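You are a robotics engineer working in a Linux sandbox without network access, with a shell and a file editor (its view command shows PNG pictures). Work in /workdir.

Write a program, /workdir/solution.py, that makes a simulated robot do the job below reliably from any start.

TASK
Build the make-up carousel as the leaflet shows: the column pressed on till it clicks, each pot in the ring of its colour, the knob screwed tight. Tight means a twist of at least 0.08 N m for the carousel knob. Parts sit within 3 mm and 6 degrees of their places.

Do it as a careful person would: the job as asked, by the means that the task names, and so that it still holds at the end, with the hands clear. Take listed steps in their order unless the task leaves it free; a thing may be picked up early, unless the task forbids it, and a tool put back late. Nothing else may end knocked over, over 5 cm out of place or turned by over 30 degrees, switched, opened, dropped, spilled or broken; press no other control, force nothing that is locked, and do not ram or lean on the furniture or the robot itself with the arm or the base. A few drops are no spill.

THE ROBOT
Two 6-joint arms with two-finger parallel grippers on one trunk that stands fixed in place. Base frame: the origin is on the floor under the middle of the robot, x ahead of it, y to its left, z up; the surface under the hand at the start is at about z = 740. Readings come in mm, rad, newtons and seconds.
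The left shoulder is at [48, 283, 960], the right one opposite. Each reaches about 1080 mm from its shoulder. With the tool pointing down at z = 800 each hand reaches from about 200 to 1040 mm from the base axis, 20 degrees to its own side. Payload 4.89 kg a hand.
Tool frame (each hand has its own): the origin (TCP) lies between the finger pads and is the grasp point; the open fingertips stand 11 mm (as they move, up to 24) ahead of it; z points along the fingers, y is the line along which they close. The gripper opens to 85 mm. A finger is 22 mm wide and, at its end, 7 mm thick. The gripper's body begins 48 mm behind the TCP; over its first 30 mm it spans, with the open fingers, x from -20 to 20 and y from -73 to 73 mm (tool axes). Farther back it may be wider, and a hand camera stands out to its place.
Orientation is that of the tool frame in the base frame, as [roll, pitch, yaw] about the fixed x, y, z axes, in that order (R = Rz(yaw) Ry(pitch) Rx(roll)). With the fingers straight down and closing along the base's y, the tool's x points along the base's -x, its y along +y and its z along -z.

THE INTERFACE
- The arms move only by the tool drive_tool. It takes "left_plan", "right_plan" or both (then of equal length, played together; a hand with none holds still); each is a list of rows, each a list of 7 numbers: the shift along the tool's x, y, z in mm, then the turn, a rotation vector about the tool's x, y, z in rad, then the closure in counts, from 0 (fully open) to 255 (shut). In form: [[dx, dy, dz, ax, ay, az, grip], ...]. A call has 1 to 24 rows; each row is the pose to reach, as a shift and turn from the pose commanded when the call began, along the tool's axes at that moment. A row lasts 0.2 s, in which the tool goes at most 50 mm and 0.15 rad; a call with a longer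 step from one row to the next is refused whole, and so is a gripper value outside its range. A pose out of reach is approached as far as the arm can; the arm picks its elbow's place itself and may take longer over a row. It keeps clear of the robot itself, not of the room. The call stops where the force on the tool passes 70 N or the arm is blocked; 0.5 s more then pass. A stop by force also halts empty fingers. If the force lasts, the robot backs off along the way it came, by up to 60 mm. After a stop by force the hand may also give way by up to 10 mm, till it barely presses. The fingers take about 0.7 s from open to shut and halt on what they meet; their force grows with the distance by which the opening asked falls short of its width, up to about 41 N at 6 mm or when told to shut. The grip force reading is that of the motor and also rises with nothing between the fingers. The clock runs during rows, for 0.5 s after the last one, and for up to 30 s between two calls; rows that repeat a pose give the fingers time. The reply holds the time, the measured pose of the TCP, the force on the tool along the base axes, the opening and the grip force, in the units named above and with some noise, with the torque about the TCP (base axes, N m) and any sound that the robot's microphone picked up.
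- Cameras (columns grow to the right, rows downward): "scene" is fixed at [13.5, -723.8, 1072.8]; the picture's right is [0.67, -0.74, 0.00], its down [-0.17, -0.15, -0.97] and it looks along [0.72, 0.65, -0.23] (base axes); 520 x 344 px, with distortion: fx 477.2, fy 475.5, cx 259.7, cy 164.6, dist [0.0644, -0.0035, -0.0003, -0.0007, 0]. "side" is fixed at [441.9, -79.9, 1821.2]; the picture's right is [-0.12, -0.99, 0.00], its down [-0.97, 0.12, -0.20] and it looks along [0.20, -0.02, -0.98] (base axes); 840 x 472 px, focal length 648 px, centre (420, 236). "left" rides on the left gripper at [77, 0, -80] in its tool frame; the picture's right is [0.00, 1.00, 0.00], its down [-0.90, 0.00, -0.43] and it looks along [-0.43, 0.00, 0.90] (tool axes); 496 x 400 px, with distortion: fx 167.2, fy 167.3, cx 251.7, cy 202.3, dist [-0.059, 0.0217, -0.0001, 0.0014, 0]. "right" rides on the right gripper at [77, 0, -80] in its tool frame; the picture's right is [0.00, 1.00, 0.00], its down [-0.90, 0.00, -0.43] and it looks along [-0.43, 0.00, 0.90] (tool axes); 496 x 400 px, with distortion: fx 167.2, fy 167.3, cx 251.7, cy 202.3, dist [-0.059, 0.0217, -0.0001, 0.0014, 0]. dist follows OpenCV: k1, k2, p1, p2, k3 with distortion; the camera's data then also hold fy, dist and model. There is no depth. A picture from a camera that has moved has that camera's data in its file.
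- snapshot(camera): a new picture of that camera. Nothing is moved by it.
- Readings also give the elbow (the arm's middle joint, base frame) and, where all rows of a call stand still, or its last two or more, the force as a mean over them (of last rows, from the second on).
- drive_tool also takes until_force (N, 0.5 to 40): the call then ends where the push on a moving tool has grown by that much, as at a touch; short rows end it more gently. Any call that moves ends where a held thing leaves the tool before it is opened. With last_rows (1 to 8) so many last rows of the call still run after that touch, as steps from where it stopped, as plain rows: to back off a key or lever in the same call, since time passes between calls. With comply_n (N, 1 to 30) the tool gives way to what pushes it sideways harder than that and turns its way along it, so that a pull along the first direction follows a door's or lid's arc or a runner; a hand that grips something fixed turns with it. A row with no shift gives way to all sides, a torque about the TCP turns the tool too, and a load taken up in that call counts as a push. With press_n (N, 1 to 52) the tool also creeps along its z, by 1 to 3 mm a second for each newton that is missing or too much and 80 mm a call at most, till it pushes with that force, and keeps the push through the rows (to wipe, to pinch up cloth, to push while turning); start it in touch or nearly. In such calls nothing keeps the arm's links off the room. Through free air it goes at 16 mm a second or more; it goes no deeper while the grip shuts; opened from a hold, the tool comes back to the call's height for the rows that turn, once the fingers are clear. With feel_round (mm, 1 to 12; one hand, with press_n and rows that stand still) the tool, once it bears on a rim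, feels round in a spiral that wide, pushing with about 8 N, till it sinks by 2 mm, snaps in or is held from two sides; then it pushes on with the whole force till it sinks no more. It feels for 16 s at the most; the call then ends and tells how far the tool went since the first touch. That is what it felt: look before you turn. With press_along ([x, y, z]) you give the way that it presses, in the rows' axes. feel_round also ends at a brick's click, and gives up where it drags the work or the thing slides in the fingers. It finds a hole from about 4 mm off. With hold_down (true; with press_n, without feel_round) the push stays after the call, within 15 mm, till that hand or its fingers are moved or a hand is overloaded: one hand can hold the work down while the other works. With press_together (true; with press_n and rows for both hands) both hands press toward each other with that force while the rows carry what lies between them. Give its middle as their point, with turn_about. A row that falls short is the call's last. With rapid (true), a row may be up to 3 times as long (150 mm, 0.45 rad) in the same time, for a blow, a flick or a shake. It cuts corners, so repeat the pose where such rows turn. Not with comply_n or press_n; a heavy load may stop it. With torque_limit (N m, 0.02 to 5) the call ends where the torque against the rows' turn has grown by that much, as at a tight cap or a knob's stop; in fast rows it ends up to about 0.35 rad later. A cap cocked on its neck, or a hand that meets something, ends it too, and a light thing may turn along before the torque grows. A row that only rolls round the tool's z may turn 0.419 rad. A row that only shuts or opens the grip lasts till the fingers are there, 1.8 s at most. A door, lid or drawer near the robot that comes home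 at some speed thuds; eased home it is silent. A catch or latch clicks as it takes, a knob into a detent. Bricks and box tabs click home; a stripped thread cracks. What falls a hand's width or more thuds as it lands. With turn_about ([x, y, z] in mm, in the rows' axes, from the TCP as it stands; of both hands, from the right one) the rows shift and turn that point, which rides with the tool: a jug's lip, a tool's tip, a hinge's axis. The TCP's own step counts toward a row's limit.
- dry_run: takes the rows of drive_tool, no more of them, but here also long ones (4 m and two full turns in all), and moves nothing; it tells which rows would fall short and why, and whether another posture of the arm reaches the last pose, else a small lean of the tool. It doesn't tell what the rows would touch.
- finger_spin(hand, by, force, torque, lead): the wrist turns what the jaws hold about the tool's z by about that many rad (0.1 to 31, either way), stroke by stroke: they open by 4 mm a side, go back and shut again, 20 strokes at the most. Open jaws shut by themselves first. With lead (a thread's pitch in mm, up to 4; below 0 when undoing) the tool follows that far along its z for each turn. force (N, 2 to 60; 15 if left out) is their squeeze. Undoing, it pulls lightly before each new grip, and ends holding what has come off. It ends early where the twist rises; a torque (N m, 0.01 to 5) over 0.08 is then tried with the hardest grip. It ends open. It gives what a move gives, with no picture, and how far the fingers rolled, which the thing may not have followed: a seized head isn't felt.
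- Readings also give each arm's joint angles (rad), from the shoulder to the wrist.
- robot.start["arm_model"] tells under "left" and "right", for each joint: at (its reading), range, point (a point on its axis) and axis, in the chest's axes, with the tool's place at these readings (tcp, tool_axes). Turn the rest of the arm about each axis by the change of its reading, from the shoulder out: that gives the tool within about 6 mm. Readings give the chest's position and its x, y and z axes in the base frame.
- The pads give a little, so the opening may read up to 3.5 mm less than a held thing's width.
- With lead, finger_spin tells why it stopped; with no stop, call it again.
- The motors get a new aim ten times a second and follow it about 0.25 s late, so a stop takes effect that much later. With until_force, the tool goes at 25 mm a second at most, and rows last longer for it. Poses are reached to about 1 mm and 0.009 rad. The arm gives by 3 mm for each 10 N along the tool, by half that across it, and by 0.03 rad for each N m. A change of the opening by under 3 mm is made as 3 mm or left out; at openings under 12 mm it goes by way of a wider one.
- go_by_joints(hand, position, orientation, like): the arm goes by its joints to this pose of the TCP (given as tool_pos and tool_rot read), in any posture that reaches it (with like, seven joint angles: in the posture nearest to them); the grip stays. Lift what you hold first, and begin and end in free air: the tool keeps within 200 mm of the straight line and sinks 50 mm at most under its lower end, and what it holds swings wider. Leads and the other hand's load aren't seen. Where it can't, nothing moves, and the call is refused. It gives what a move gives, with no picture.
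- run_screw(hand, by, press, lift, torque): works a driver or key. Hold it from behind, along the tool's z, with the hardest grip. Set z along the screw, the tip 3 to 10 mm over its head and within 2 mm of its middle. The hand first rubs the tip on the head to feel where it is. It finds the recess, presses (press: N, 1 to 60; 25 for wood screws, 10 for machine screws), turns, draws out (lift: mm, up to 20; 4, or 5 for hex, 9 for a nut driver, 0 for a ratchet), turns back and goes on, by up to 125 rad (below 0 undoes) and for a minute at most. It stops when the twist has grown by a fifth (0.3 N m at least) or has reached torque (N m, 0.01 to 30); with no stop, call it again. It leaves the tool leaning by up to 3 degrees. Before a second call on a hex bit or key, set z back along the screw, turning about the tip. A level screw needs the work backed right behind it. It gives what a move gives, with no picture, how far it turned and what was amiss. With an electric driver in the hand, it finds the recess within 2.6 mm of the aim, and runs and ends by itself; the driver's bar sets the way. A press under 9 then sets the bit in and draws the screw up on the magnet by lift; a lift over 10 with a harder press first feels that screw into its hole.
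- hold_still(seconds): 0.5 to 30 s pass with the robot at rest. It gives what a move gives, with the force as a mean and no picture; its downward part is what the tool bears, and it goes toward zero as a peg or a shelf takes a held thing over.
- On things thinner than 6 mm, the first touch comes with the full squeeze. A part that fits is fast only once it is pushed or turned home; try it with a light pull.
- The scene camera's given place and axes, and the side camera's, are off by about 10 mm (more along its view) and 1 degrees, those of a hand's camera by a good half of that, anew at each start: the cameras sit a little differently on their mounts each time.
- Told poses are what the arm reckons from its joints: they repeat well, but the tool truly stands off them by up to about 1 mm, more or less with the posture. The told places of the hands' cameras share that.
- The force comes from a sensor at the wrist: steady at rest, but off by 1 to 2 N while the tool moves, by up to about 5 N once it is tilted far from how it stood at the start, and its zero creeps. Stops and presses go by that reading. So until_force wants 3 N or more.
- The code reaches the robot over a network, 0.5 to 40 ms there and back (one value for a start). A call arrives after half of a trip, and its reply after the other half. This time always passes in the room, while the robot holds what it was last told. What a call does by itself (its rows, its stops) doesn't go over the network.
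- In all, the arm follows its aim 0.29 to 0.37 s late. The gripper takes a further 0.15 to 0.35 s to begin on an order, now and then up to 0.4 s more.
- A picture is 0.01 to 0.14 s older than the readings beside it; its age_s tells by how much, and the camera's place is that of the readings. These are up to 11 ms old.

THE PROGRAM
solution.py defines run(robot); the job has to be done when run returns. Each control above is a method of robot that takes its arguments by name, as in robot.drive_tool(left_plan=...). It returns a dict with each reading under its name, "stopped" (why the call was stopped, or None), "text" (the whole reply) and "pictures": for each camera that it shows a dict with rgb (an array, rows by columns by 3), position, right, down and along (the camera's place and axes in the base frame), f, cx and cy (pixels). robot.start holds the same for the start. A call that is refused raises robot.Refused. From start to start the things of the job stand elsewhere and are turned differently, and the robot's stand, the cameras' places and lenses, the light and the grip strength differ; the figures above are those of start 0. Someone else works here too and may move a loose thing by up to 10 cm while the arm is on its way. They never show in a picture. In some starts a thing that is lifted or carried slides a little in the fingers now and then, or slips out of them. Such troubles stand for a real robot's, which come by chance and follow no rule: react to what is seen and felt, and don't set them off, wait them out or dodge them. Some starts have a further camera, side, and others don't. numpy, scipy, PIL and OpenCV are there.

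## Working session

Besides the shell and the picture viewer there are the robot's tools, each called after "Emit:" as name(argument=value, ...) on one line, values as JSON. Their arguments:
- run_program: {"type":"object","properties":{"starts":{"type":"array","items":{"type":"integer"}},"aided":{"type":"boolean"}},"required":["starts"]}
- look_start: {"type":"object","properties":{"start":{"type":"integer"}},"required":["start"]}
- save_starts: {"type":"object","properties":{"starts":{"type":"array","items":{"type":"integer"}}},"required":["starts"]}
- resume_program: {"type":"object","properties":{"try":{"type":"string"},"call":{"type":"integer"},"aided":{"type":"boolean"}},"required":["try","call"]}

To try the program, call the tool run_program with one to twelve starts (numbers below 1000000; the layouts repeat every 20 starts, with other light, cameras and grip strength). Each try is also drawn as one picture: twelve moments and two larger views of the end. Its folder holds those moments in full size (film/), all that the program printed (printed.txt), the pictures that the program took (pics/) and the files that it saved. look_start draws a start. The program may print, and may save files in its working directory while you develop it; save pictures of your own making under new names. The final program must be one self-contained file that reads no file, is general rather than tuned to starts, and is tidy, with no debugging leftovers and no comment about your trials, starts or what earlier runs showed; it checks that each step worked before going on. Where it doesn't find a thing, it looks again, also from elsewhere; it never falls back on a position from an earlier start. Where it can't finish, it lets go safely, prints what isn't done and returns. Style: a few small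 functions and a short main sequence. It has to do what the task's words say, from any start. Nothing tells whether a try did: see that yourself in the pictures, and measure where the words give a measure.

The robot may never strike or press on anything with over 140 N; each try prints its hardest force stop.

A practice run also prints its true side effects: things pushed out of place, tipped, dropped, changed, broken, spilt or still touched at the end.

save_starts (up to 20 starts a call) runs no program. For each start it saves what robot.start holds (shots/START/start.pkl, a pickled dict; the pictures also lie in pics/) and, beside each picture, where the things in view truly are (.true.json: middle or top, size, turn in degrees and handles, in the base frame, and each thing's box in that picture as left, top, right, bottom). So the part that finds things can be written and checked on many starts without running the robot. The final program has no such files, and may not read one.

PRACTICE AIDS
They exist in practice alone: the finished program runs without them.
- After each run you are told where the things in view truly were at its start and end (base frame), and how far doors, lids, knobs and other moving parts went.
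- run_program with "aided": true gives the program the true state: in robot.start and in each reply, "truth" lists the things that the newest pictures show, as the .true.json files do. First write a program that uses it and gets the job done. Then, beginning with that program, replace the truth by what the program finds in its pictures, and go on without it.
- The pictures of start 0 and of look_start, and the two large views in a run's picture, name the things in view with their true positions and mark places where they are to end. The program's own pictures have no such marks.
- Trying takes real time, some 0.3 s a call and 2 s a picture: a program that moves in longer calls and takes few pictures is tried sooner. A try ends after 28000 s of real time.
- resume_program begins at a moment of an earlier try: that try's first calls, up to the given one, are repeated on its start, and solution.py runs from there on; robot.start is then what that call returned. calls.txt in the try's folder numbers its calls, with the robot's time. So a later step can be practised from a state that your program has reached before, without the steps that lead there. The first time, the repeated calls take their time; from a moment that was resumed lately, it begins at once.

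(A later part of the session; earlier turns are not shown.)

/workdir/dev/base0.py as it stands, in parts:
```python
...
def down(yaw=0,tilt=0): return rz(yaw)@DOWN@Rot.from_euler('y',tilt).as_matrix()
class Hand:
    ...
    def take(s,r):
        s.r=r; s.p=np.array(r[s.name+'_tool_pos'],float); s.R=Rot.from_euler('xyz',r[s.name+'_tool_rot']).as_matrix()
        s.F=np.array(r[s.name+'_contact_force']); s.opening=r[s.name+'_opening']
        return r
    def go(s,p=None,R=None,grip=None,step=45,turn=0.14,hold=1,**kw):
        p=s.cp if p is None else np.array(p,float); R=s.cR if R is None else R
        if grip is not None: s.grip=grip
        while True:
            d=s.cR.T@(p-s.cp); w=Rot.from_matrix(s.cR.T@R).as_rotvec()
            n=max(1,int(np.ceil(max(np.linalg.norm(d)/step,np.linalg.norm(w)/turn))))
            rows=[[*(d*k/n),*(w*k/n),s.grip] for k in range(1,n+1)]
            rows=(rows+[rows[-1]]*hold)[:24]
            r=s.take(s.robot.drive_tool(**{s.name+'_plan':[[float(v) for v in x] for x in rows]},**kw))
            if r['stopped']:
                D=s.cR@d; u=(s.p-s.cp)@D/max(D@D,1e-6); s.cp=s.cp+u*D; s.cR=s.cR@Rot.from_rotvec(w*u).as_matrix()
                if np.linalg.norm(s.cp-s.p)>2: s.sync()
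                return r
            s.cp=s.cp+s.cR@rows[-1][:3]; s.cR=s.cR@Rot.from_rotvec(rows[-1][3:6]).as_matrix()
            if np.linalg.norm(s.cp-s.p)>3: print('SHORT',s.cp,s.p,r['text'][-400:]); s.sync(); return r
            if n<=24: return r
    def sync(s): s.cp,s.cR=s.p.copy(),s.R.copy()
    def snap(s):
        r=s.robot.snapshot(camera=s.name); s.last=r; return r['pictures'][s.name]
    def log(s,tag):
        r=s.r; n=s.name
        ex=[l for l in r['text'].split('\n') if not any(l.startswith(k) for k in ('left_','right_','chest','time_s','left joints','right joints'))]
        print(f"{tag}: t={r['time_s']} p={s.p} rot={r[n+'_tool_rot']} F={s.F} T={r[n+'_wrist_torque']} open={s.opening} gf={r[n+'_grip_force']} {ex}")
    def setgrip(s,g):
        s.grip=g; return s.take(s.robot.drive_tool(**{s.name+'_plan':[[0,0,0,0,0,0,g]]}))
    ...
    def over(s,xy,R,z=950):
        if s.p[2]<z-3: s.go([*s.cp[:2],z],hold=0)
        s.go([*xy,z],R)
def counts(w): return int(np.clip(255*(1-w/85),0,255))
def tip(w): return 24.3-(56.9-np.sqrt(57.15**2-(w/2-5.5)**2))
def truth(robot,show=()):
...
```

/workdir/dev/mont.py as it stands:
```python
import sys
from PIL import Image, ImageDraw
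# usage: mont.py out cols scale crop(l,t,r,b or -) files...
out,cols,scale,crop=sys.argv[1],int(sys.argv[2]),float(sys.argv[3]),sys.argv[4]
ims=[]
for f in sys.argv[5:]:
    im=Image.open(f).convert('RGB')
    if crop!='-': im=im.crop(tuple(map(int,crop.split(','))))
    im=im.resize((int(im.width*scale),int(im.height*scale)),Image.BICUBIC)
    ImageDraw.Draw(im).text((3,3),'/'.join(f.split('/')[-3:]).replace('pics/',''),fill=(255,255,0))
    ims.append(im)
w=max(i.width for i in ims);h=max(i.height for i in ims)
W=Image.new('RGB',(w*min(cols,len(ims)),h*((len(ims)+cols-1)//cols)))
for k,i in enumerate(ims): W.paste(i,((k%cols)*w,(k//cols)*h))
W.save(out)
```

View /workdir/va.png

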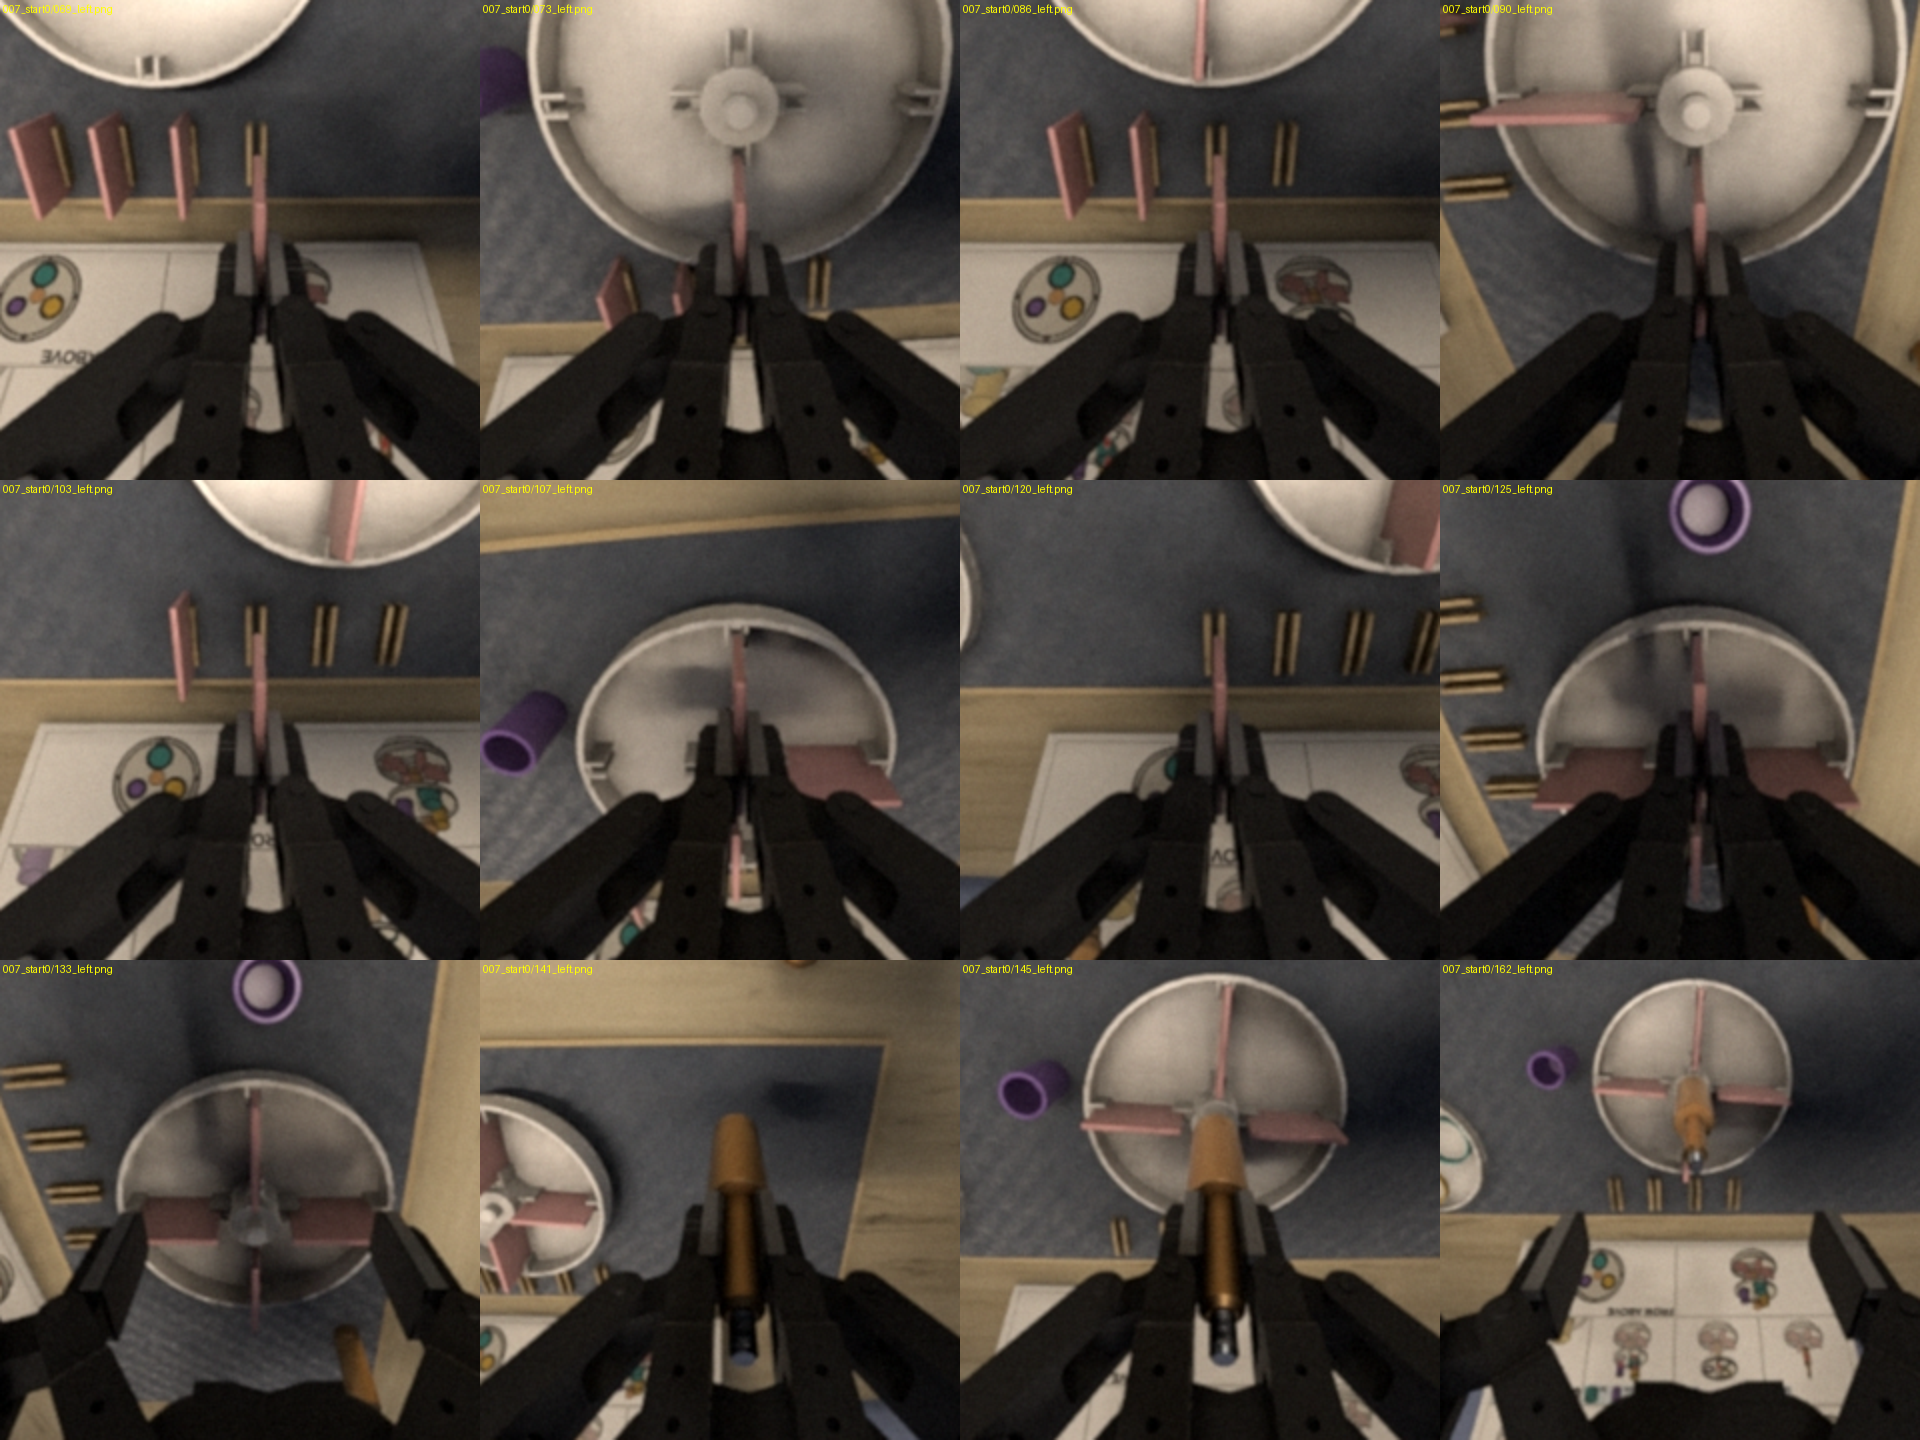

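```bash
cd /workdir; grep -E "out of reach|^above|^down|^press|^lift" runs/007_start0/printed.txt | tail -10 | cut -c1-700; sed -i "s/print('SHORT',s.cp,s.p,r\['text'\]\[-400:\]); s.sync(); return r/print('SHORT',s.cp); s.log('short'); s.sync(); return r/" dev/base0.py
cat dev/base0.py > solution.py; cat >> solution.py <<'E'
def run(robot):
    L,Rr=Hand(robot,'left'),Hand(robot,'right')
    h=Rr
    foot=np.array([645.7,-40.5])
    h.over((736,-365),down(),900); h.setgrip(counts(45))
    h.go((736,-365,748+26+tip(28)),hold=2); h.setgrip(255); h.log('grip')
    h.go((736,-365,1020),hold=3); h.log('lift'); h.snap()
    h.over(foot,down(),1020)
    h.go((*foot,953+26+tip(28)),hold=3); h.log('above'); h.snap()
    h.go((*foot,880+26+tip(28)),until_force=5,step=4); h.log('down')
    T=truth(robot,['small tray'])
    h.setgrip(counts(45)); h.over(foot,down(),1010); h.setgrip(0); h.snap()
    T=truth(robot,['small tray','column'])
    h.over(foot+[60,0],down(),1000); h.snap()
    h.over(foot+[-30,0],down(0.8),1000); h.snap()
    h.over((600,-400),down(),1010)
    h=L
    h.over((448,212),down(),900); h.setgrip(counts(50))
    h.go((448,212,740+14+tip(32)),hold=2); h.setgrip(255); h.log('grip')
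    h.go((448,212,1020),hold=3); h.log('lift'); h.snap()
    foot=np.array([645.7,-39.7])
    h.over(foot,down(),1020)
    h.go((*foot,953+14+tip(32)),hold=3); h.log('above'); h.snap()
    h.go((*foot,930+14+tip(32)),until_force=4,step=2); h.log('down')
    T=truth(robot,['knob'])
    for i in range(3):
        h.take(robot.finger_spin(hand='left',by=12,force=20,torque=0.15,lead=2)); h.log('spin')
        T=truth(robot,['knob','column','large tray','small tray'])
E
```

```text
above: t=125.5 p=[641.2 -92.9 858.9] rot=[-3.142, -0.004, -1.639] F=[-0.3 -0.4 -0.2] T=[0.05, -0.04, 0.0] open=3.9 gf=37.1 []
down: t=128.2 p=[641.5 -92.4 834.9] rot=[-3.142, -0.004, -1.639] F=[ 0.6 -0.5  1.5] T=[0.04, 0.08, 0.0] open=3.9 gf=36.7 ["stopped in row 11 (left hand): the force on the tool changed by as much as was asked; the commanded pose now lies on the row's line, as far along as the tool got"]
lift: t=143.9 p=[559.  163.9 950. ] rot=[3.141, -0.002, -3.136] F=[-0.1 -0.2 -0.8] T=[0.02, 0.0, -0.01] open=14.0 gf=40.7 []
above: t=147.3 p=[644.5 -39.6 928.7] rot=[3.141, 0.0, -3.136] F=[ 0.2  0.  -0.9] T=[-0.03, 0.04, -0.01] open=14.0 gf=41.2 []
down: t=149.3 p=[644.4 -39.5 913.7] rot=[3.141, 0.0, -3.136] F=[ 0.2 -0.7  0.8] T=[0.08, 0.04, 0.01] open=14.0 gf=40.5 ["stopped in row 7 (left hand): the force on the tool changed by as much as was asked; the commanded pose now lies on the row's line, as far along as the tool got"]
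press 10: t=152.0 p=[644.7 -39.5 913.6] rot=[3.14, 0.0, -3.136] F=[-0.7 -0.1  8.4] T=[0.18, 0.13, 0.02] open=14.0 gf=40.8 []
press 20: t=154.7 p=[645.2 -39.8 913.5] rot=[3.14, 0.0, -3.136] F=[-2.   1.  19.8] T=[0.27, 0.26, 0.02] open=14.0 gf=40.6 []
press 30: t=157.3 p=[645.4 -39.7 912.5] rot=[-3.141, 0.005, -3.137] F=[-5.4  3.6 29.2] T=[0.17, 0.16, -0.01] open=14.0 gf=41.0 ['heard: snap']
press 40: t=160.0 p=[645.5 -39.8 911.3] rot=[3.14, 0.009, -3.137] F=[-5.7  5.8 40.4] T=[0.27, 0.28, -0.01] open=14.0 gf=40.7 []
press 50: t=162.6 p=[645.6 -39.6 911.2] rot=[-3.141, 0.01, -3.137] F=[-6.6  4.2 47.9] T=[0.24, 0.32, 0.02] open=14.0 gf=40.9 []
```

Emit:
resume_program(try="runs/007_start0", call=143, aided=true)

```text
start 0: the program ran to its end; ended at 223 s after 40 calls; force stops 0; side effects: spin column is still touched; picture: runs/008_start0/film.png
truly, at the start (base frame, mm): carousel foot middle [645.0, -39.0, 774.0], turned 16.0 degrees; bearing ring middle [517.0, -46.0, 755.0], turned -87.0 degrees; large carousel tray middle [756.0, 238.0, 771.0], turned -94.0 degrees; tray divider middle [790.0, 12.0, 771.0], turned 0.0 degrees; tray divider middle [790.0, -36.0, 771.0], turned 0.0 degrees; tray divider middle [790.0, -84.0, 771.0], turned 0.0 degrees; tray divider middle [790.0, -132.0, 771.0], turned 0.0 degrees; small carousel tray middle [736.0, -364.0, 773.0], turned -156.0 degrees; teal brush pot middle [503.0, -254.0, 762.0], turned 121.0 degrees; purple brush pot middle [630.0, -174.0, 772.0], turned -93.0 degrees; yellow brush pot middle [538.0, -440.0, 764.0], turned 99.0 degrees; carousel column middle [560.0, 165.0, 817.0], turned -90.0 degrees; carousel knob middle [448.0, 212.0, 755.0], turned 122.0 degrees; carousel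 parts board middle [675.0, -60.0, 750.0], turned -90.0 degrees; carousel leaflet middle [970.0, -60.0, 873.0], turned -90.0 degrees
truly, at the end (base frame, mm): carousel foot middle [645.0, -39.0, 774.0], turned 17.0 degrees; large carousel tray middle [646.0, -40.0, 801.0], turned -94.0 degrees; tray divider middle [698.0, -44.0, 805.0], turned -4.0 degrees; tray divider middle [649.0, 12.0, 805.0], turned 86.0 degrees; tray divider middle [593.0, -36.0, 805.0], turned -4.0 degrees; tray divider middle [642.0, -91.0, 805.0], turned 86.0 degrees; small carousel tray middle [645.0, -40.0, 912.0], turned -157.0 degrees; teal brush pot middle [503.0, -254.0, 762.0], turned 121.0 degrees; purple brush pot middle [630.0, -174.0, 772.0], turned -93.0 degrees; yellow brush pot middle [538.0, -440.0, 764.0], turned 99.0 degrees; carousel column middle [646.0, -40.0, 881.0], turned -90.0 degrees; carousel knob middle [354.0, 200.0, 755.0], turned 122.0 degrees; carousel parts board middle [675.0, -60.0, 750.0], turned -90.0 degrees; carousel leaflet middle [970.0, -60.0, 873.0], turned -90.0 degrees
, -0.002, -3.142] F=[ 0.6 -0.7  0.7] T=[0.1, 0.11, -0.01] open=0.0 gf=25.4 []
above: t=213.6 p=[645.7 -40.  990.6] rot=[-3.142, -0.002, -3.142] F=[ 0.3 -0.3  0.5] T=[0.04, 0.07, 0.02] open=0.0 gf=26.5 []
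down: t=216.6 p=[645.4 -40.1 973.8] rot=[-3.142, -0.002, -3.142] F=[ 0.1 -0.5  1. ] T=[0.09, 0.07, 0.01] open=0.0 gf=26.7 ["stopped in row 12 (left hand): the force on the tool changed by as much as was asked; the commanded pose now lies on the row's line, as far along as the tool got"]
   TRUTH knob {'centre': [354.0, 200.0, 755.0], 'yaw': 122.0, 'tilt': 0, 'foot_top_z': [740.0, 771.0]}
spin: t=218.7 p=[645.4 -40.1 973.8] rot=[-3.142, -0.002, -3.142] F=[ 0.7 -0.8  0.6] T=[0.13, 0.13, 0.01] open=0.0 gf=26.1 ['fingers rolled: 0.0', 'strokes: 0', 'stopped: the jaws are shut, and hold nothing']
   TRUTH knob {'centre': [354.0, 200.0, 755.0], 'yaw': 122.0, 'tilt': 0, 'foot_top_z': [740.0, 771.0]}
   TRUTH column {'centre': [646.0, -40.0, 881.0], 'yaw': -90.0, 'tilt': 0, 'foot_top_z': [812.0, 950.0]}
   TRUTH large tray {'centre': [646.0, -40.0, 801.0], 'yaw': -94.0, 'tilt': 0, 'foot_top_z': [778.0, 824.0]}
   TRUTH small tray {'centre': [645.0, -40.0, 912.0], 'yaw': -157.0, 'tilt': 0, 'foot_top_z': [887.0, 937.0]}
spin: t=220.9 p=[645.4 -40.1 973.8] rot=[-3.142, -0.002, -3.142] F=[ 0.5 -0.7  0.5] T=[0.11, 0.09, 0.01] open=0.0 gf=26.2 ['fingers rolled: 0.0', 'strokes: 0', 'stopped: the jaws are shut, and hold nothing']
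   TRUTH knob {'centre': [354.0, 200.0, 755.0], 'yaw': 122.0, 'tilt': 0, 'foot_top_z': [740.0, 771.0]}
   TRUTH column {'centre': [646.0, -40.0, 881.0], 'yaw': -90.0, 'tilt': 0, 'foot_top_z': [812.0, 950.0]}
   TRUTH large tray {'centre': [646.0, -40.0, 801.0], 'yaw': -94.0, 'tilt': 0, 'foot_top_z': [778.0, 824.0]}
   TRUTH small tray {'centre': [645.0, -40.0, 912.0], 'yaw': -157.0, 'tilt': 0, 'foot_top_z': [887.0, 937.0]}
spin: t=223.1 p=[645.4 -40.1 973.8] rot=[-3.142, -0.002, -3.142] F=[ 0.4 -0.5  0.4] T=[0.07, 0.06, 0.01] open=0.0 gf=26.0 ['fingers rolled: 0.0', 'strokes: 0', 'stopped: the jaws are shut, and hold nothing']
   TRUTH knob {'centre': [354.0, 200.0, 755.0], 'yaw': 122.0, 'tilt': 0, 'foot_top_z': [740.0, 771.0]}
   TRUTH column {'centre': [646.0, -40.0, 881.0], 'yaw': -90.0, 'tilt': 0, 'foot_top_z': [812.0, 950.0]}
   TRUTH large tray {'centre': [646.0, -40.0, 801.0], 'yaw': -94.0, 'tilt': 0, 'foot_top_z': [778.0, 824.0]}
   TRUTH small tray {'centre': [645.0, -40.0, 912.0], 'yaw': -157.0, 'tilt': 0, 'foot_top_z': [887.0, 937.0]}
```

```bash
cd /workdir; cut -c1-200 runs/008_start0/printed.txt | head -12; cat runs/008_start0/calls.txt | sed -n 144,183p | tr '\n' ';'; P=runs/008_start0/pics; F=($(ls $P/*right.png)); echo ${F[@]##*/}; python3 dev/mont.py va.png 3 2 98,70,398,350 ${F[@]: -5} $(ls $P/*scene.png | tail -1)
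cat dev/base0.py > solution.py; cat >> solution.py <<'E'
def run(robot):
    L,Rr=Hand(robot,'left'),Hand(robot,'right')
    h=L
    h.over((354,200),down(),1010); h.setgrip(counts(50)); h.go((354,200,850))
    h.go((354,200,740+14+tip(32)),hold=2); h.setgrip(255); h.log('grip')
    h.go((354,200,1020),hold=3); h.log('lift'); h.snap()
    foot=np.array([645.7,-39.7])
    h.over(foot,down(),1020)
    h.go((*foot,953+14+tip(32)),hold=3); h.log('above'); h.snap()
    h.go((*foot,930+14+tip(32)),until_force=4,step=2); h.log('down')
    T=truth(robot,['knob'])
    for i in range(3):
        h.take(robot.finger_spin(hand='left',by=12,force=20,torque=0.15,lead=2)); h.log('spin')
        T=truth(robot,['knob','column','large tray','small tray'])
E
```

```text
grip: t=178.3 p=[ 735.7 -364.8  798. ] rot=[-3.141, 0.0, 3.14] F=[1.2 0.  0.1] T=[0.01, 0.17, -0.01] open=25.5 gf=41.2 []
lift: t=180.6 p=[ 735.4 -365.  1020. ] rot=[-3.141, 0.0, 3.141] F=[ 0.7  0.5 -1.6] T=[-0.09, 0.1, -0.01] open=25.5 gf=40.9 []
above: t=184.6 p=[ 645.5  -40.5 1003.2] rot=[-3.141, 0.0, 3.141] F=[ 0.9 -0.6 -1. ] T=[0.09, 0.15, 0.0] open=25.5 gf=40.6 []
down: t=189.2 p=[645.8 -40.1 937. ] rot=[-3.141, 0.0, 3.141] F=[ 1.  -0.8  1.1] T=[0.08, 0.18, 0.01] open=25.5 gf=40.8 ["stopped in row 20 (right hand): the force on the tool changed by as much as was
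   TRUTH small tray {'centre': [646.0, -40.0, 912.0], 'yaw': -156.0, 'tilt': 0, 'foot_top_z': [887.0, 937.0]}
   TRUTH small tray {'centre': [645.0, -40.0, 912.0], 'yaw': -157.0, 'tilt': 0, 'foot_top_z': [887.0, 937.0]}
   TRUTH column {'centre': [646.0, -40.0, 881.0], 'yaw': -90.0, 'tilt': 0, 'foot_top_z': [812.0, 950.0]}
grip: t=207.3 p=[447.6 212.7 778.1] rot=[-3.142, -0.002, -3.142] F=[ 0.1 -0.6  0.8] T=[0.07, 0.02, 0.01] open=0.0 gf=26.4 []
lift: t=209.8 p=[ 447.3  212.3 1020.1] rot=[-3.142, -0.002, -3.142] F=[ 0.6 -0.7  0.7] T=[0.1, 0.11, -0.01] open=0.0 gf=25.4 []
above: t=213.6 p=[645.7 -40.  990.6] rot=[-3.142, -0.002, -3.142] F=[ 0.3 -0.3  0.5] T=[0.04, 0.07, 0.02] open=0.0 gf=26.5 []
down: t=216.6 p=[645.4 -40.1 973.8] rot=[-3.142, -0.002, -3.142] F=[ 0.1 -0.5  1. ] T=[0.09, 0.07, 0.01] open=0.0 gf=26.7 ["stopped in row 12 (left hand): the force on the tool changed by as much as w
   TRUTH knob {'centre': [354.0, 200.0, 755.0], 'yaw': 122.0, 'tilt': 0, 'foot_top_z': [740.0, 771.0]}
144 173.5 s drive_tool;145 174.9 s drive_tool;146 176.6 s drive_tool;147 178.3 s drive_tool;148 180.6 s drive_tool;149 180.6 s snapshot;150 183.2 s drive_tool;151 184.6 s drive_tool;152 184.7 s snapshot;153 189.2 s drive_tool;154 189.2 s snapshot;155 190.6 s drive_tool;156 191.6 s drive_tool;157 192.7 s drive_tool;158 194.1 s drive_tool;159 194.1 s snapshot;160 194.1 s snapshot;161 195.4 s drive_tool;162 195.4 s snapshot;163 197.4 s drive_tool;164 197.5 s snapshot;165 198.3 s drive_tool;166 200.9 s drive_tool;167 202.9 s drive_tool;168 204.3 s drive_tool;169 205.9 s drive_tool;170 207.3 s drive_tool;171 209.8 s drive_tool;172 209.8 s snapshot;173 212.2 s drive_tool;174 213.6 s drive_tool;175 213.7 s snapshot;176 216.6 s drive_tool;177 216.6 s snapshot;178 218.7 s finger_spin;179 218.8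 s snapshot;180 220.9 s finger_spin;181 220.9 s snapshot;182 223.1 s finger_spin;183 223.1 s snapshot;178_right.png 182_right.png 189_right.png 192_right.png 194_right.png
```

Emit:
resume_program(try="runs/008_start0", call=172, aided=true)

```text
start 0: the program ran to its end; ended at 374 s after 18 calls; force stops 0; side effects: none; picture: runs/009_start0/film.png
truly, at the start (base frame, mm): carousel foot middle [645.0, -39.0, 774.0], turned 16.0 degrees; bearing ring middle [517.0, -46.0, 755.0], turned -87.0 degrees; large carousel tray middle [756.0, 238.0, 771.0], turned -94.0 degrees; tray divider middle [790.0, 12.0, 771.0], turned 0.0 degrees; tray divider middle [790.0, -36.0, 771.0], turned 0.0 degrees; tray divider middle [790.0, -84.0, 771.0], turned 0.0 degrees; tray divider middle [790.0, -132.0, 771.0], turned 0.0 degrees; small carousel tray middle [736.0, -364.0, 773.0], turned -156.0 degrees; teal brush pot middle [503.0, -254.0, 762.0], turned 121.0 degrees; purple brush pot middle [630.0, -174.0, 772.0], turned -93.0 degrees; yellow brush pot middle [538.0, -440.0, 764.0], turned 99.0 degrees; carousel column middle [560.0, 165.0, 817.0], turned -90.0 degrees; carousel knob middle [448.0, 212.0, 755.0], turned 122.0 degrees; carousel parts board middle [675.0, -60.0, 750.0], turned -90.0 degrees; carousel leaflet middle [970.0, -60.0, 873.0], turned -90.0 degrees
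truly, at the end (base frame, mm): carousel foot middle [645.0, -39.0, 774.0], turned 16.0 degrees; large carousel tray middle [645.0, -40.0, 801.0], turned -101.0 degrees; tray divider middle [696.0, -50.0, 805.0], turned -11.0 degrees; tray divider middle [655.0, 11.0, 805.0], turned 79.0 degrees; tray divider middle [594.0, -30.0, 805.0], turned -11.0 degrees; tray divider middle [635.0, -90.0, 805.0], turned 79.0 degrees; small carousel tray middle [645.0, -40.0, 912.0], turned -164.0 degrees; teal brush pot middle [503.0, -254.0, 762.0], turned 121.0 degrees; purple brush pot middle [630.0, -174.0, 772.0], turned -93.0 degrees; yellow brush pot middle [538.0, -440.0, 764.0], turned 99.0 degrees; carousel column middle [645.0, -40.0, 881.0], turned -97.0 degrees; carousel knob middle [645.0, -40.0, 954.0], turned -142.0 degrees; carousel parts board middle [675.0, -60.0, 750.0], turned -90.0 degrees; carousel leaflet middle [970.0, -60.0, 873.0], turned -90.0 degrees
0.5 777.5] rot=[3.142, -0.002, 3.142] F=[ 0.7 -1.  -0.1] T=[0.12, 0.11, 0.01] open=31.9 gf=40.9 []
lift: t=219.5 p=[ 354.4  200.  1019.5] rot=[3.142, -0.002, 3.142] F=[ 0.   0.2 -0.7] T=[-0.03, 0.02, -0.01] open=31.9 gf=40.6 []
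above: t=223.6 p=[646.  -39.9 990.5] rot=[3.142, -0.002, 3.142] F=[ 0.7 -0.1  0.2] T=[0.02, 0.12, 0.0] open=31.9 gf=40.7 []
down: t=225.3 p=[645.8 -39.2 983. ] rot=[3.14, -0.002, 3.142] F=[ 1.3 -0.9  1.1] T=[0.18, 0.14, 0.0] open=31.9 gf=40.5 ["stopped in row 6 (left hand): the force on the tool changed by as much as was asked; the commanded pose now lies on the row's line, as far along as the tool got"]
   TRUTH knob {'centre': [645.0, -40.0, 961.0], 'yaw': 122.0, 'tilt': 0, 'foot_top_z': [946.0, 977.0]}
spin: t=268.5 p=[645.8 -39.3 981.1] rot=[3.129, -0.004, 0.566] F=[-0.2 -0.7 -0.1] T=[0.1, 0.0, 0.0] open=47.6 gf=0.1 ['fingers rolled: 12.008', 'strokes: 5']
   TRUTH knob {'centre': [646.0, -40.0, 959.0], 'yaw': 154.0, 'tilt': 0, 'foot_top_z': [943.0, 974.0]}
   TRUTH column {'centre': [646.0, -40.0, 881.0], 'yaw': -92.0, 'tilt': 0, 'foot_top_z': [812.0, 950.0]}
   TRUTH large tray {'centre': [646.0, -40.0, 801.0], 'yaw': -96.0, 'tilt': 0, 'foot_top_z': [778.0, 824.0]}
   TRUTH small tray {'centre': [646.0, -40.0, 912.0], 'yaw': -159.0, 'tilt': 0, 'foot_top_z': [887.0, 937.0]}
spin: t=320.3 p=[645.  -38.6 979.4] rot=[-3.138, 0.017, 1.134] F=[0.2 0.1 0. ] T=[-0.03, 0.03, 0.02] open=47.6 gf=0.1 ['fingers rolled: 12.008', 'strokes: 5']
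   TRUTH knob {'centre': [645.0, -40.0, 956.0], 'yaw': -174.0, 'tilt': 0, 'foot_top_z': [941.0, 972.0]}
   TRUTH column {'centre': [645.0, -40.0, 881.0], 'yaw': -96.0, 'tilt': 0, 'foot_top_z': [812.0, 950.0]}
   TRUTH large tray {'centre': [645.0, -40.0, 801.0], 'yaw': -100.0, 'tilt': 0, 'foot_top_z': [778.0, 824.0]}
   TRUTH small tray {'centre': [645.0, -40.0, 912.0], 'yaw': -163.0, 'tilt': 0, 'foot_top_z': [887.0, 937.0]}
spin: t=373.6 p=[644.8 -37.1 978.8] rot=[-3.117, 0.012, 1.698] F=[ 0.5 -0.5  0. ] T=[0.06, 0.1, 0.0] open=47.6 gf=0.1 ['fingers rolled: 12.008', 'strokes: 5']
   TRUTH knob {'centre': [645.0, -40.0, 954.0], 'yaw': -142.0, 'tilt': 0, 'foot_top_z': [939.0, 970.0]}
   TRUTH column {'centre': [645.0, -40.0, 881.0], 'yaw': -97.0, 'tilt': 0, 'foot_top_z': [812.0, 950.0]}
   TRUTH large tray {'centre': [645.0, -40.0, 801.0], 'yaw': -101.0, 'tilt': 0, 'foot_top_z': [778.0, 824.0]}
   TRUTH small tray {'centre': [645.0, -40.0, 912.0], 'yaw': -164.0, 'tilt': 0, 'foot_top_z': [887.0, 937.0]}
```

View /workdir/va.png

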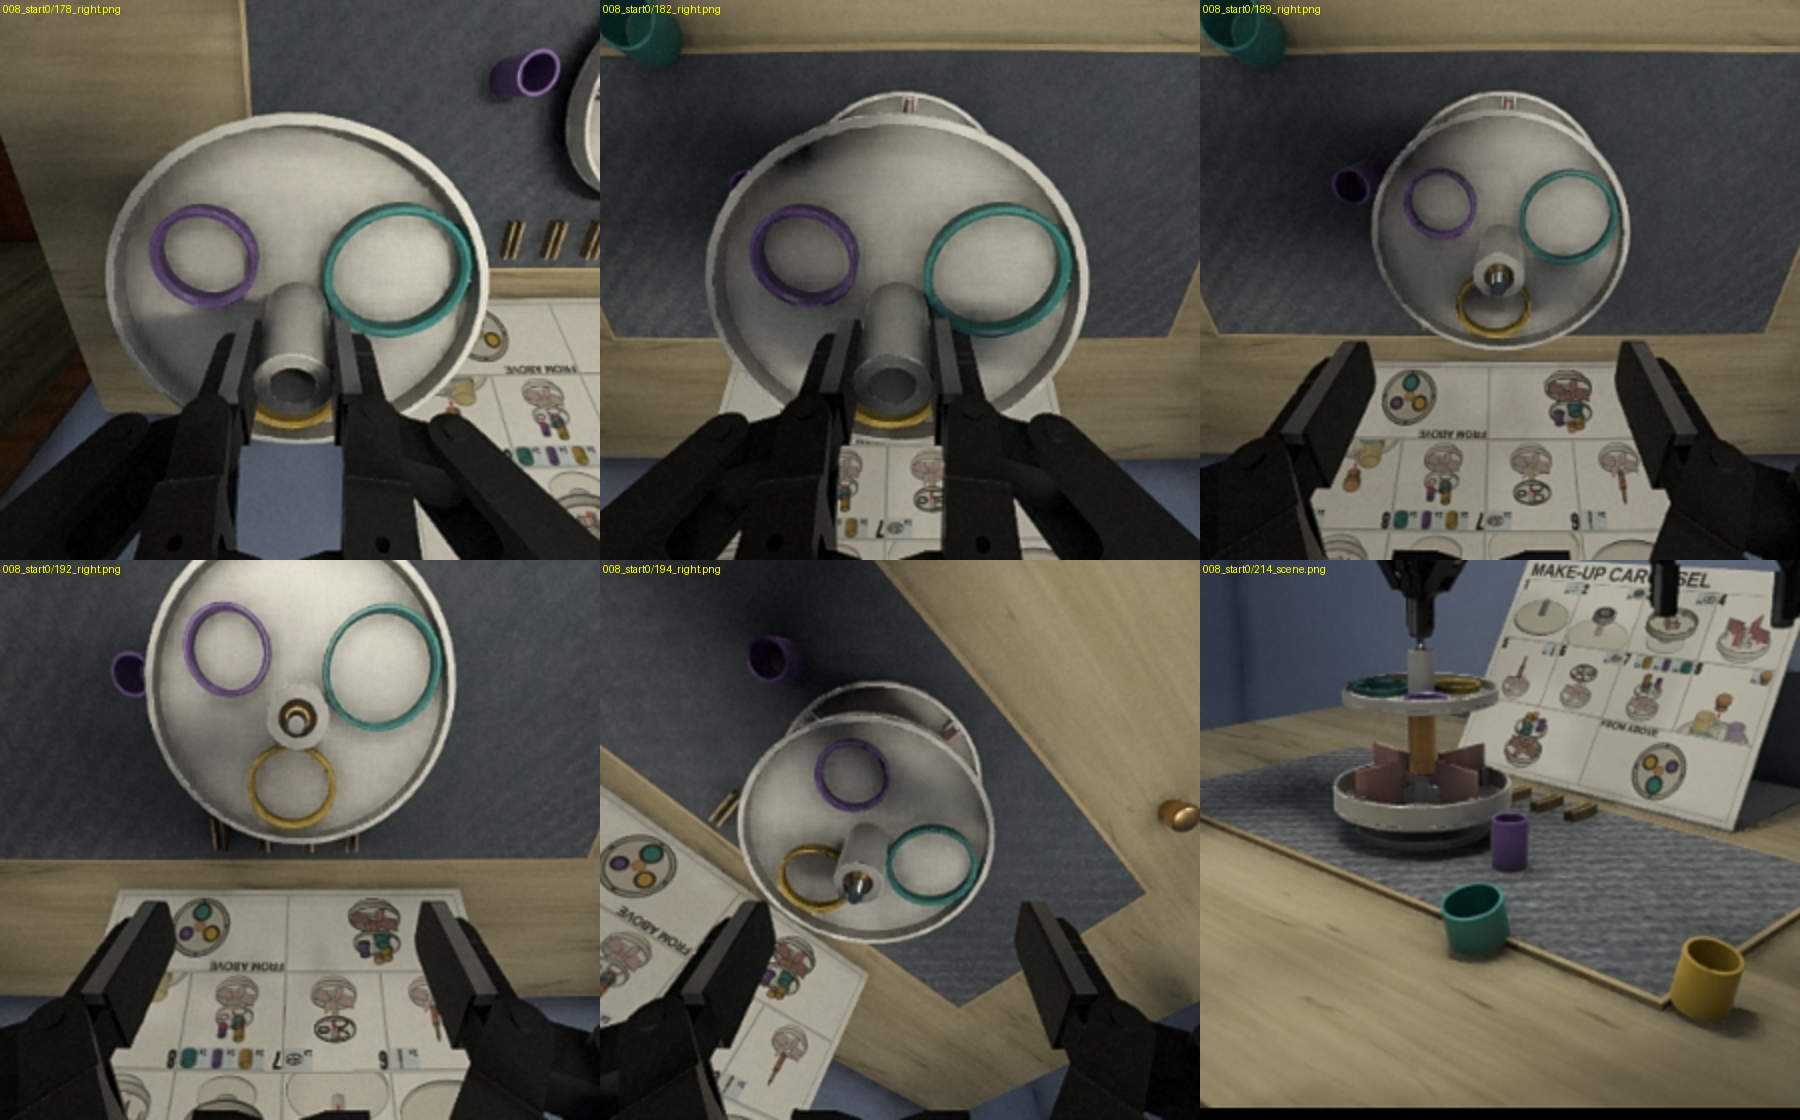

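```bash
cd /workdir; tail -3 runs/009_start0/calls.txt; cat dev/base0.py > solution.py; cat >> solution.py <<'E'
def run(robot):
    L,Rr=Hand(robot,'left'),Hand(robot,'right')
    h=L
    foot=np.array([645.5,-39.5])
    h.go((*foot,939+14+tip(32)),down(-2),hold=2); h.log('centred')
    for i in range(5):
        h.take(robot.finger_spin(hand='left',by=4,force=20,torque=0.15,lead=1.25)); h.log('spin')
        T=truth(robot,['knob','column','small tray','foot'])
E
```

```text
188 320.3 s snapshot
189 373.6 s finger_spin
190 373.7 s snapshot
```

Emit:
resume_program(try="runs/009_start0", call=189, aided=true)

```text
start 0: the program ran to its end; ended at 480 s after 11 calls; force stops 0; side effects: none; picture: runs/010_start0/film.png
truly, at the start (base frame, mm): carousel foot middle [645.0, -39.0, 774.0], turned 16.0 degrees; bearing ring middle [517.0, -46.0, 755.0], turned -87.0 degrees; large carousel tray middle [756.0, 238.0, 771.0], turned -94.0 degrees; tray divider middle [790.0, 12.0, 771.0], turned 0.0 degrees; tray divider middle [790.0, -36.0, 771.0], turned 0.0 degrees; tray divider middle [790.0, -84.0, 771.0], turned 0.0 degrees; tray divider middle [790.0, -132.0, 771.0], turned 0.0 degrees; small carousel tray middle [736.0, -364.0, 773.0], turned -156.0 degrees; teal brush pot middle [503.0, -254.0, 762.0], turned 121.0 degrees; purple brush pot middle [630.0, -174.0, 772.0], turned -93.0 degrees; yellow brush pot middle [538.0, -440.0, 764.0], turned 99.0 degrees; carousel column middle [560.0, 165.0, 817.0], turned -90.0 degrees; carousel knob middle [448.0, 212.0, 755.0], turned 122.0 degrees; carousel parts board middle [675.0, -60.0, 750.0], turned -90.0 degrees; carousel leaflet middle [970.0, -60.0, 873.0], turned -90.0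 degrees
truly, at the end (base frame, mm): carousel foot middle [645.0, -39.0, 774.0], turned 16.0 degrees; large carousel tray middle [645.0, -39.0, 801.0], turned -75.0 degrees; tray divider middle [697.0, -25.0, 805.0], turned 15.0 degrees; tray divider middle [631.0, 13.0, 805.0], turned 105.0 degrees; tray divider middle [594.0, -53.0, 805.0], turned 15.0 degrees; tray divider middle [659.0, -90.0, 805.0], turned 105.0 degrees; small carousel tray middle [645.0, -39.0, 912.0], turned -137.0 degrees; teal brush pot middle [502.0, -254.0, 762.0], turned 121.0 degrees; purple brush pot middle [630.0, -174.0, 772.0], turned -93.0 degrees; yellow brush pot middle [538.0, -440.0, 764.0], turned 99.0 degrees; carousel column middle [645.0, -39.0, 881.0], turned -71.0 degrees; carousel knob middle [645.0, -39.0, 954.0], turned 153.0 degrees; carousel parts board middle [675.0, -60.0, 750.0], turned -90.0 degrees; carousel leaflet middle [970.0, -60.0, 873.0], turned -90.0 degrees
e': [645.0, -39.0, 912.0], 'yaw': 55.0, 'tilt': 0, 'foot_top_z': [887.0, 937.0]}
   TRUTH foot {'centre': [645.0, -39.0, 774.0], 'yaw': 16.0, 'tilt': 0, 'foot_top_z': [748.0, 800.0]}
spin: t=422.3 p=[646.2 -39.4 976.2] rot=[-3.141, 0.004, 2.585] F=[-0.2  0.1 -0.1] T=[-0.03, -0.01, 0.01] open=47.6 gf=0.1 ['fingers rolled: 3.997', 'strokes: 3']
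   TRUTH knob {'centre': [646.0, -40.0, 954.0], 'yaw': 120.0, 'tilt': 0, 'foot_top_z': [938.0, 969.0]}
   TRUTH column {'centre': [646.0, -40.0, 881.0], 'yaw': -106.0, 'tilt': 0, 'foot_top_z': [812.0, 950.0]}
   TRUTH small tray {'centre': [646.0, -40.0, 912.0], 'yaw': -173.0, 'tilt': 0, 'foot_top_z': [887.0, 937.0]}
   TRUTH foot {'centre': [645.0, -39.0, 774.0], 'yaw': 16.0, 'tilt': 0, 'foot_top_z': [748.0, 800.0]}
spin: t=441.8 p=[645.6 -39.2 975.5] rot=[-3.138, 0.005, 1.75] F=[-0.4  0.1  0.7] T=[-0.03, -0.04, 0.0] open=47.6 gf=0.0 ['fingers rolled: 3.997', 'strokes: 3']
   TRUTH knob {'centre': [646.0, -40.0, 954.0], 'yaw': -109.0, 'tilt': 0, 'foot_top_z': [938.0, 969.0]}
   TRUTH column {'centre': [646.0, -40.0, 881.0], 'yaw': 26.0, 'tilt': 0, 'foot_top_z': [812.0, 950.0]}
   TRUTH small tray {'centre': [646.0, -40.0, 912.0], 'yaw': -41.0, 'tilt': 0, 'foot_top_z': [887.0, 937.0]}
   TRUTH foot {'centre': [645.0, -39.0, 774.0], 'yaw': 16.0, 'tilt': 0, 'foot_top_z': [748.0, 800.0]}
spin: t=461.2 p=[645.1 -38.7 976.3] rot=[-3.14, 0.002, 0.913] F=[ 0.8  0.1 -0.3] T=[-0.05, 0.14, -0.01] open=47.6 gf=0.1 ['fingers rolled: 3.997', 'strokes: 3']
   TRUTH knob {'centre': [645.0, -39.0, 954.0], 'yaw': 22.0, 'tilt': 0, 'foot_top_z': [938.0, 969.0]}
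   TRUTH column {'centre': [645.0, -39.0, 881.0], 'yaw': 158.0, 'tilt': 0, 'foot_top_z': [812.0, 950.0]}
   TRUTH small tray {'centre': [645.0, -39.0, 912.0], 'yaw': 92.0, 'tilt': 0, 'foot_top_z': [887.0, 937.0]}
   TRUTH foot {'centre': [646.0, -39.0, 774.0], 'yaw': 16.0, 'tilt': 0, 'foot_top_z': [748.0, 800.0]}
spin: t=479.7 p=[645.4 -38.  975.9] rot=[-3.135, 0.002, 0.072] F=[0.2 0.2 0.1] T=[-0.04, 0.04, 0.0] open=47.6 gf=0.2 ['fingers rolled: 3.997', 'strokes: 2']
   TRUTH knob {'centre': [645.0, -39.0, 954.0], 'yaw': 153.0, 'tilt': 0, 'foot_top_z': [938.0, 969.0]}
   TRUTH column {'centre': [645.0, -39.0, 881.0], 'yaw': -71.0, 'tilt': 0, 'foot_top_z': [812.0, 950.0]}
   TRUTH small tray {'centre': [645.0, -39.0, 912.0], 'yaw': -137.0, 'tilt': 0, 'foot_top_z': [887.0, 937.0]}
   TRUTH foot {'centre': [645.0, -39.0, 774.0], 'yaw': 16.0, 'tilt': 0, 'foot_top_z': [748.0, 800.0]}
```

```bash
cd /workdir; tail -2 runs/010_start0/calls.txt; cat dev/base0.py > solution.py; cat >> solution.py <<'E'
def run(robot):
    L,Rr=Hand(robot,'left'),Hand(robot,'right')
    h=L
    foot=np.array([645.4,-39.3])
    h.go((*foot,938+14+tip(32)),down(-2),hold=2); h.log('centred')
    a=np.radians(195); e=np.array([np.cos(a),np.sin(a),0]); R=down(a-np.pi,-0.9)
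    c=np.array([645.4,-40.,815])
    p=c+66*e-R[:,2]*24
    Rr.go(p-R[:,2]*120+[0,0,30],R); Rr.setgrip(counts(30)); Rr.go(p-R[:,2]*50); Rr.log('near'); Rr.snap()
    Rr.go(p,until_force=5,step=5); Rr.log('in'); Rr.setgrip(counts(12)); Rr.snap()
    for i,t in enumerate((0.15,0.15,0.25)):
        h.take(robot.finger_spin(hand='left',by=4,force=20,torque=t,lead=1.25)); h.log('spin'); Rr.take(h.r); Rr.log('   holder'); print(list(h.r))
        T=truth(robot,['knob','column','small tray','foot'])
    Rr.setgrip(counts(30)); Rr.go(p-R[:,2]*100)
    h.sync(); h.go(h.cp+[0,0,60])
E
```

```text
199 479.7 s finger_spin
200 479.8 s snapshot
```

Emit:
resume_program(try="runs/010_start0", call=199, aided=true)

```text
start 0: the program ran to its end; ended at 534 s after 17 calls; force stops 0; side effects: none; picture: runs/011_start0/film.png
truly, at the start (base frame, mm): carousel foot middle [645.0, -39.0, 774.0], turned 16.0 degrees; bearing ring middle [517.0, -46.0, 755.0], turned -87.0 degrees; large carousel tray middle [756.0, 238.0, 771.0], turned -94.0 degrees; tray divider middle [790.0, 12.0, 771.0], turned 0.0 degrees; tray divider middle [790.0, -36.0, 771.0], turned 0.0 degrees; tray divider middle [790.0, -84.0, 771.0], turned 0.0 degrees; tray divider middle [790.0, -132.0, 771.0], turned 0.0 degrees; small carousel tray middle [736.0, -364.0, 773.0], turned -156.0 degrees; teal brush pot middle [503.0, -254.0, 762.0], turned 121.0 degrees; purple brush pot middle [630.0, -174.0, 772.0], turned -93.0 degrees; yellow brush pot middle [538.0, -440.0, 764.0], turned 99.0 degrees; carousel column middle [560.0, 165.0, 817.0], turned -90.0 degrees; carousel knob middle [448.0, 212.0, 755.0], turned 122.0 degrees; carousel parts board middle [675.0, -60.0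, 750.0], turned -90.0 degrees; carousel leaflet middle [970.0, -60.0, 873.0], turned -90.0 degrees
truly, at the end (base frame, mm): carousel foot middle [646.0, -39.0, 774.0], turned 16.0 degrees; large carousel tray middle [645.0, -40.0, 801.0], turned -77.0 degrees; tray divider middle [697.0, -28.0, 805.0], turned 13.0 degrees; tray divider middle [633.0, 12.0, 805.0], turned 103.0 degrees; tray divider middle [593.0, -52.0, 805.0], turned 13.0 degrees; tray divider middle [657.0, -92.0, 805.0], turned 103.0 degrees; small carousel tray middle [645.0, -40.0, 912.0], turned -148.0 degrees; teal brush pot middle [502.0, -254.0, 762.0], turned 121.0 degrees; purple brush pot middle [630.0, -174.0, 772.0], turned -93.0 degrees; yellow brush pot middle [538.0, -440.0, 764.0], turned 99.0 degrees; carousel column middle [645.0, -40.0, 881.0], turned -84.0 degrees; carousel knob middle [645.0, -40.0, 954.0], turned 128.0 degrees; carousel parts board middle [675.0, -60.0, 750.0], turned -90.0 degrees; carousel leaflet middle [970.0, -60.0, 873.0], turned -90.0 degrees
 2', 'stopped: the twist at the wrist rose to the torque asked for']
   holder: t=517.6 p=[563.1 -61.8 830.6] rot=[3.136, 0.899, -2.883] F=[ 2.   2.1 -1.5] T=[-0.13, 0.03, -0.19] open=11.5 gf=0.0 ['fingers rolled: 0.017', 'strokes: 2', 'stopped: the twist at the wrist rose to the torque asked for']
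['stopped', 'text', 'time_s', 'left_tool_pos', 'left_tool_rot', 'left_contact_force', 'left_mean force', 'left_wrist_torque', 'left_opening', 'left_grip_force', 'left_joint angles', 'left_elbow', 'right_tool_pos', 'right_tool_rot', 'right_contact_force', 'right_mean force', 'right_wrist_torque', 'right_opening', 'right_grip_force', 'right_joint angles', 'right_elbow', 'chest position', 'chest axes', 'fingers rolled', 'strokes', 'truth', 'pictures']
   TRUTH knob {'centre': [646.0, -40.0, 954.0], 'yaw': 131.0, 'tilt': 0, 'foot_top_z': [938.0, 969.0]}
   TRUTH column {'centre': [646.0, -40.0, 881.0], 'yaw': -81.0, 'tilt': 0, 'foot_top_z': [812.0, 950.0]}
   TRUTH small tray {'centre': [646.0, -40.0, 912.0], 'yaw': -146.0, 'tilt': 0, 'foot_top_z': [887.0, 937.0]}
   TRUTH foot {'centre': [645.0, -39.0, 774.0], 'yaw': 16.0, 'tilt': 0, 'foot_top_z': [748.0, 800.0]}
spin: t=530.4 p=[645.1 -39.9 976.4] rot=[3.138, 0.004, 0.637] F=[ 0.7 -1.6  0. ] T=[0.22, 0.12, 0.02] open=47.6 gf=0.0 ['fingers rolled: 0.017', 'strokes: 2', 'stopped: the twist at the wrist rose to the torque asked for']
   holder: t=530.4 p=[563.1 -61.8 830.6] rot=[3.136, 0.899, -2.883] F=[ 1.8  2.  -1.5] T=[-0.12, 0.03, -0.19] open=11.5 gf=0.1 ['fingers rolled: 0.017', 'strokes: 2', 'stopped: the twist at the wrist rose to the torque asked for']
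['stopped', 'text', 'time_s', 'left_tool_pos', 'left_tool_rot', 'left_contact_force', 'left_mean force', 'left_wrist_torque', 'left_opening', 'left_grip_force', 'left_joint angles', 'left_elbow', 'right_tool_pos', 'right_tool_rot', 'right_contact_force', 'right_mean force', 'right_wrist_torque', 'right_opening', 'right_grip_force', 'right_joint angles', 'right_elbow', 'chest position', 'chest axes', 'fingers rolled', 'strokes', 'truth', 'pictures']
   TRUTH knob {'centre': [645.0, -40.0, 954.0], 'yaw': 128.0, 'tilt': 0, 'foot_top_z': [938.0, 969.0]}
   TRUTH column {'centre': [645.0, -40.0, 881.0], 'yaw': -84.0, 'tilt': 0, 'foot_top_z': [812.0, 950.0]}
   TRUTH small tray {'centre': [645.0, -40.0, 912.0], 'yaw': -148.0, 'tilt': 0, 'foot_top_z': [887.0, 937.0]}
   TRUTH foot {'centre': [646.0, -39.0, 774.0], 'yaw': 16.0, 'tilt': 0, 'foot_top_z': [748.0, 800.0]}
```

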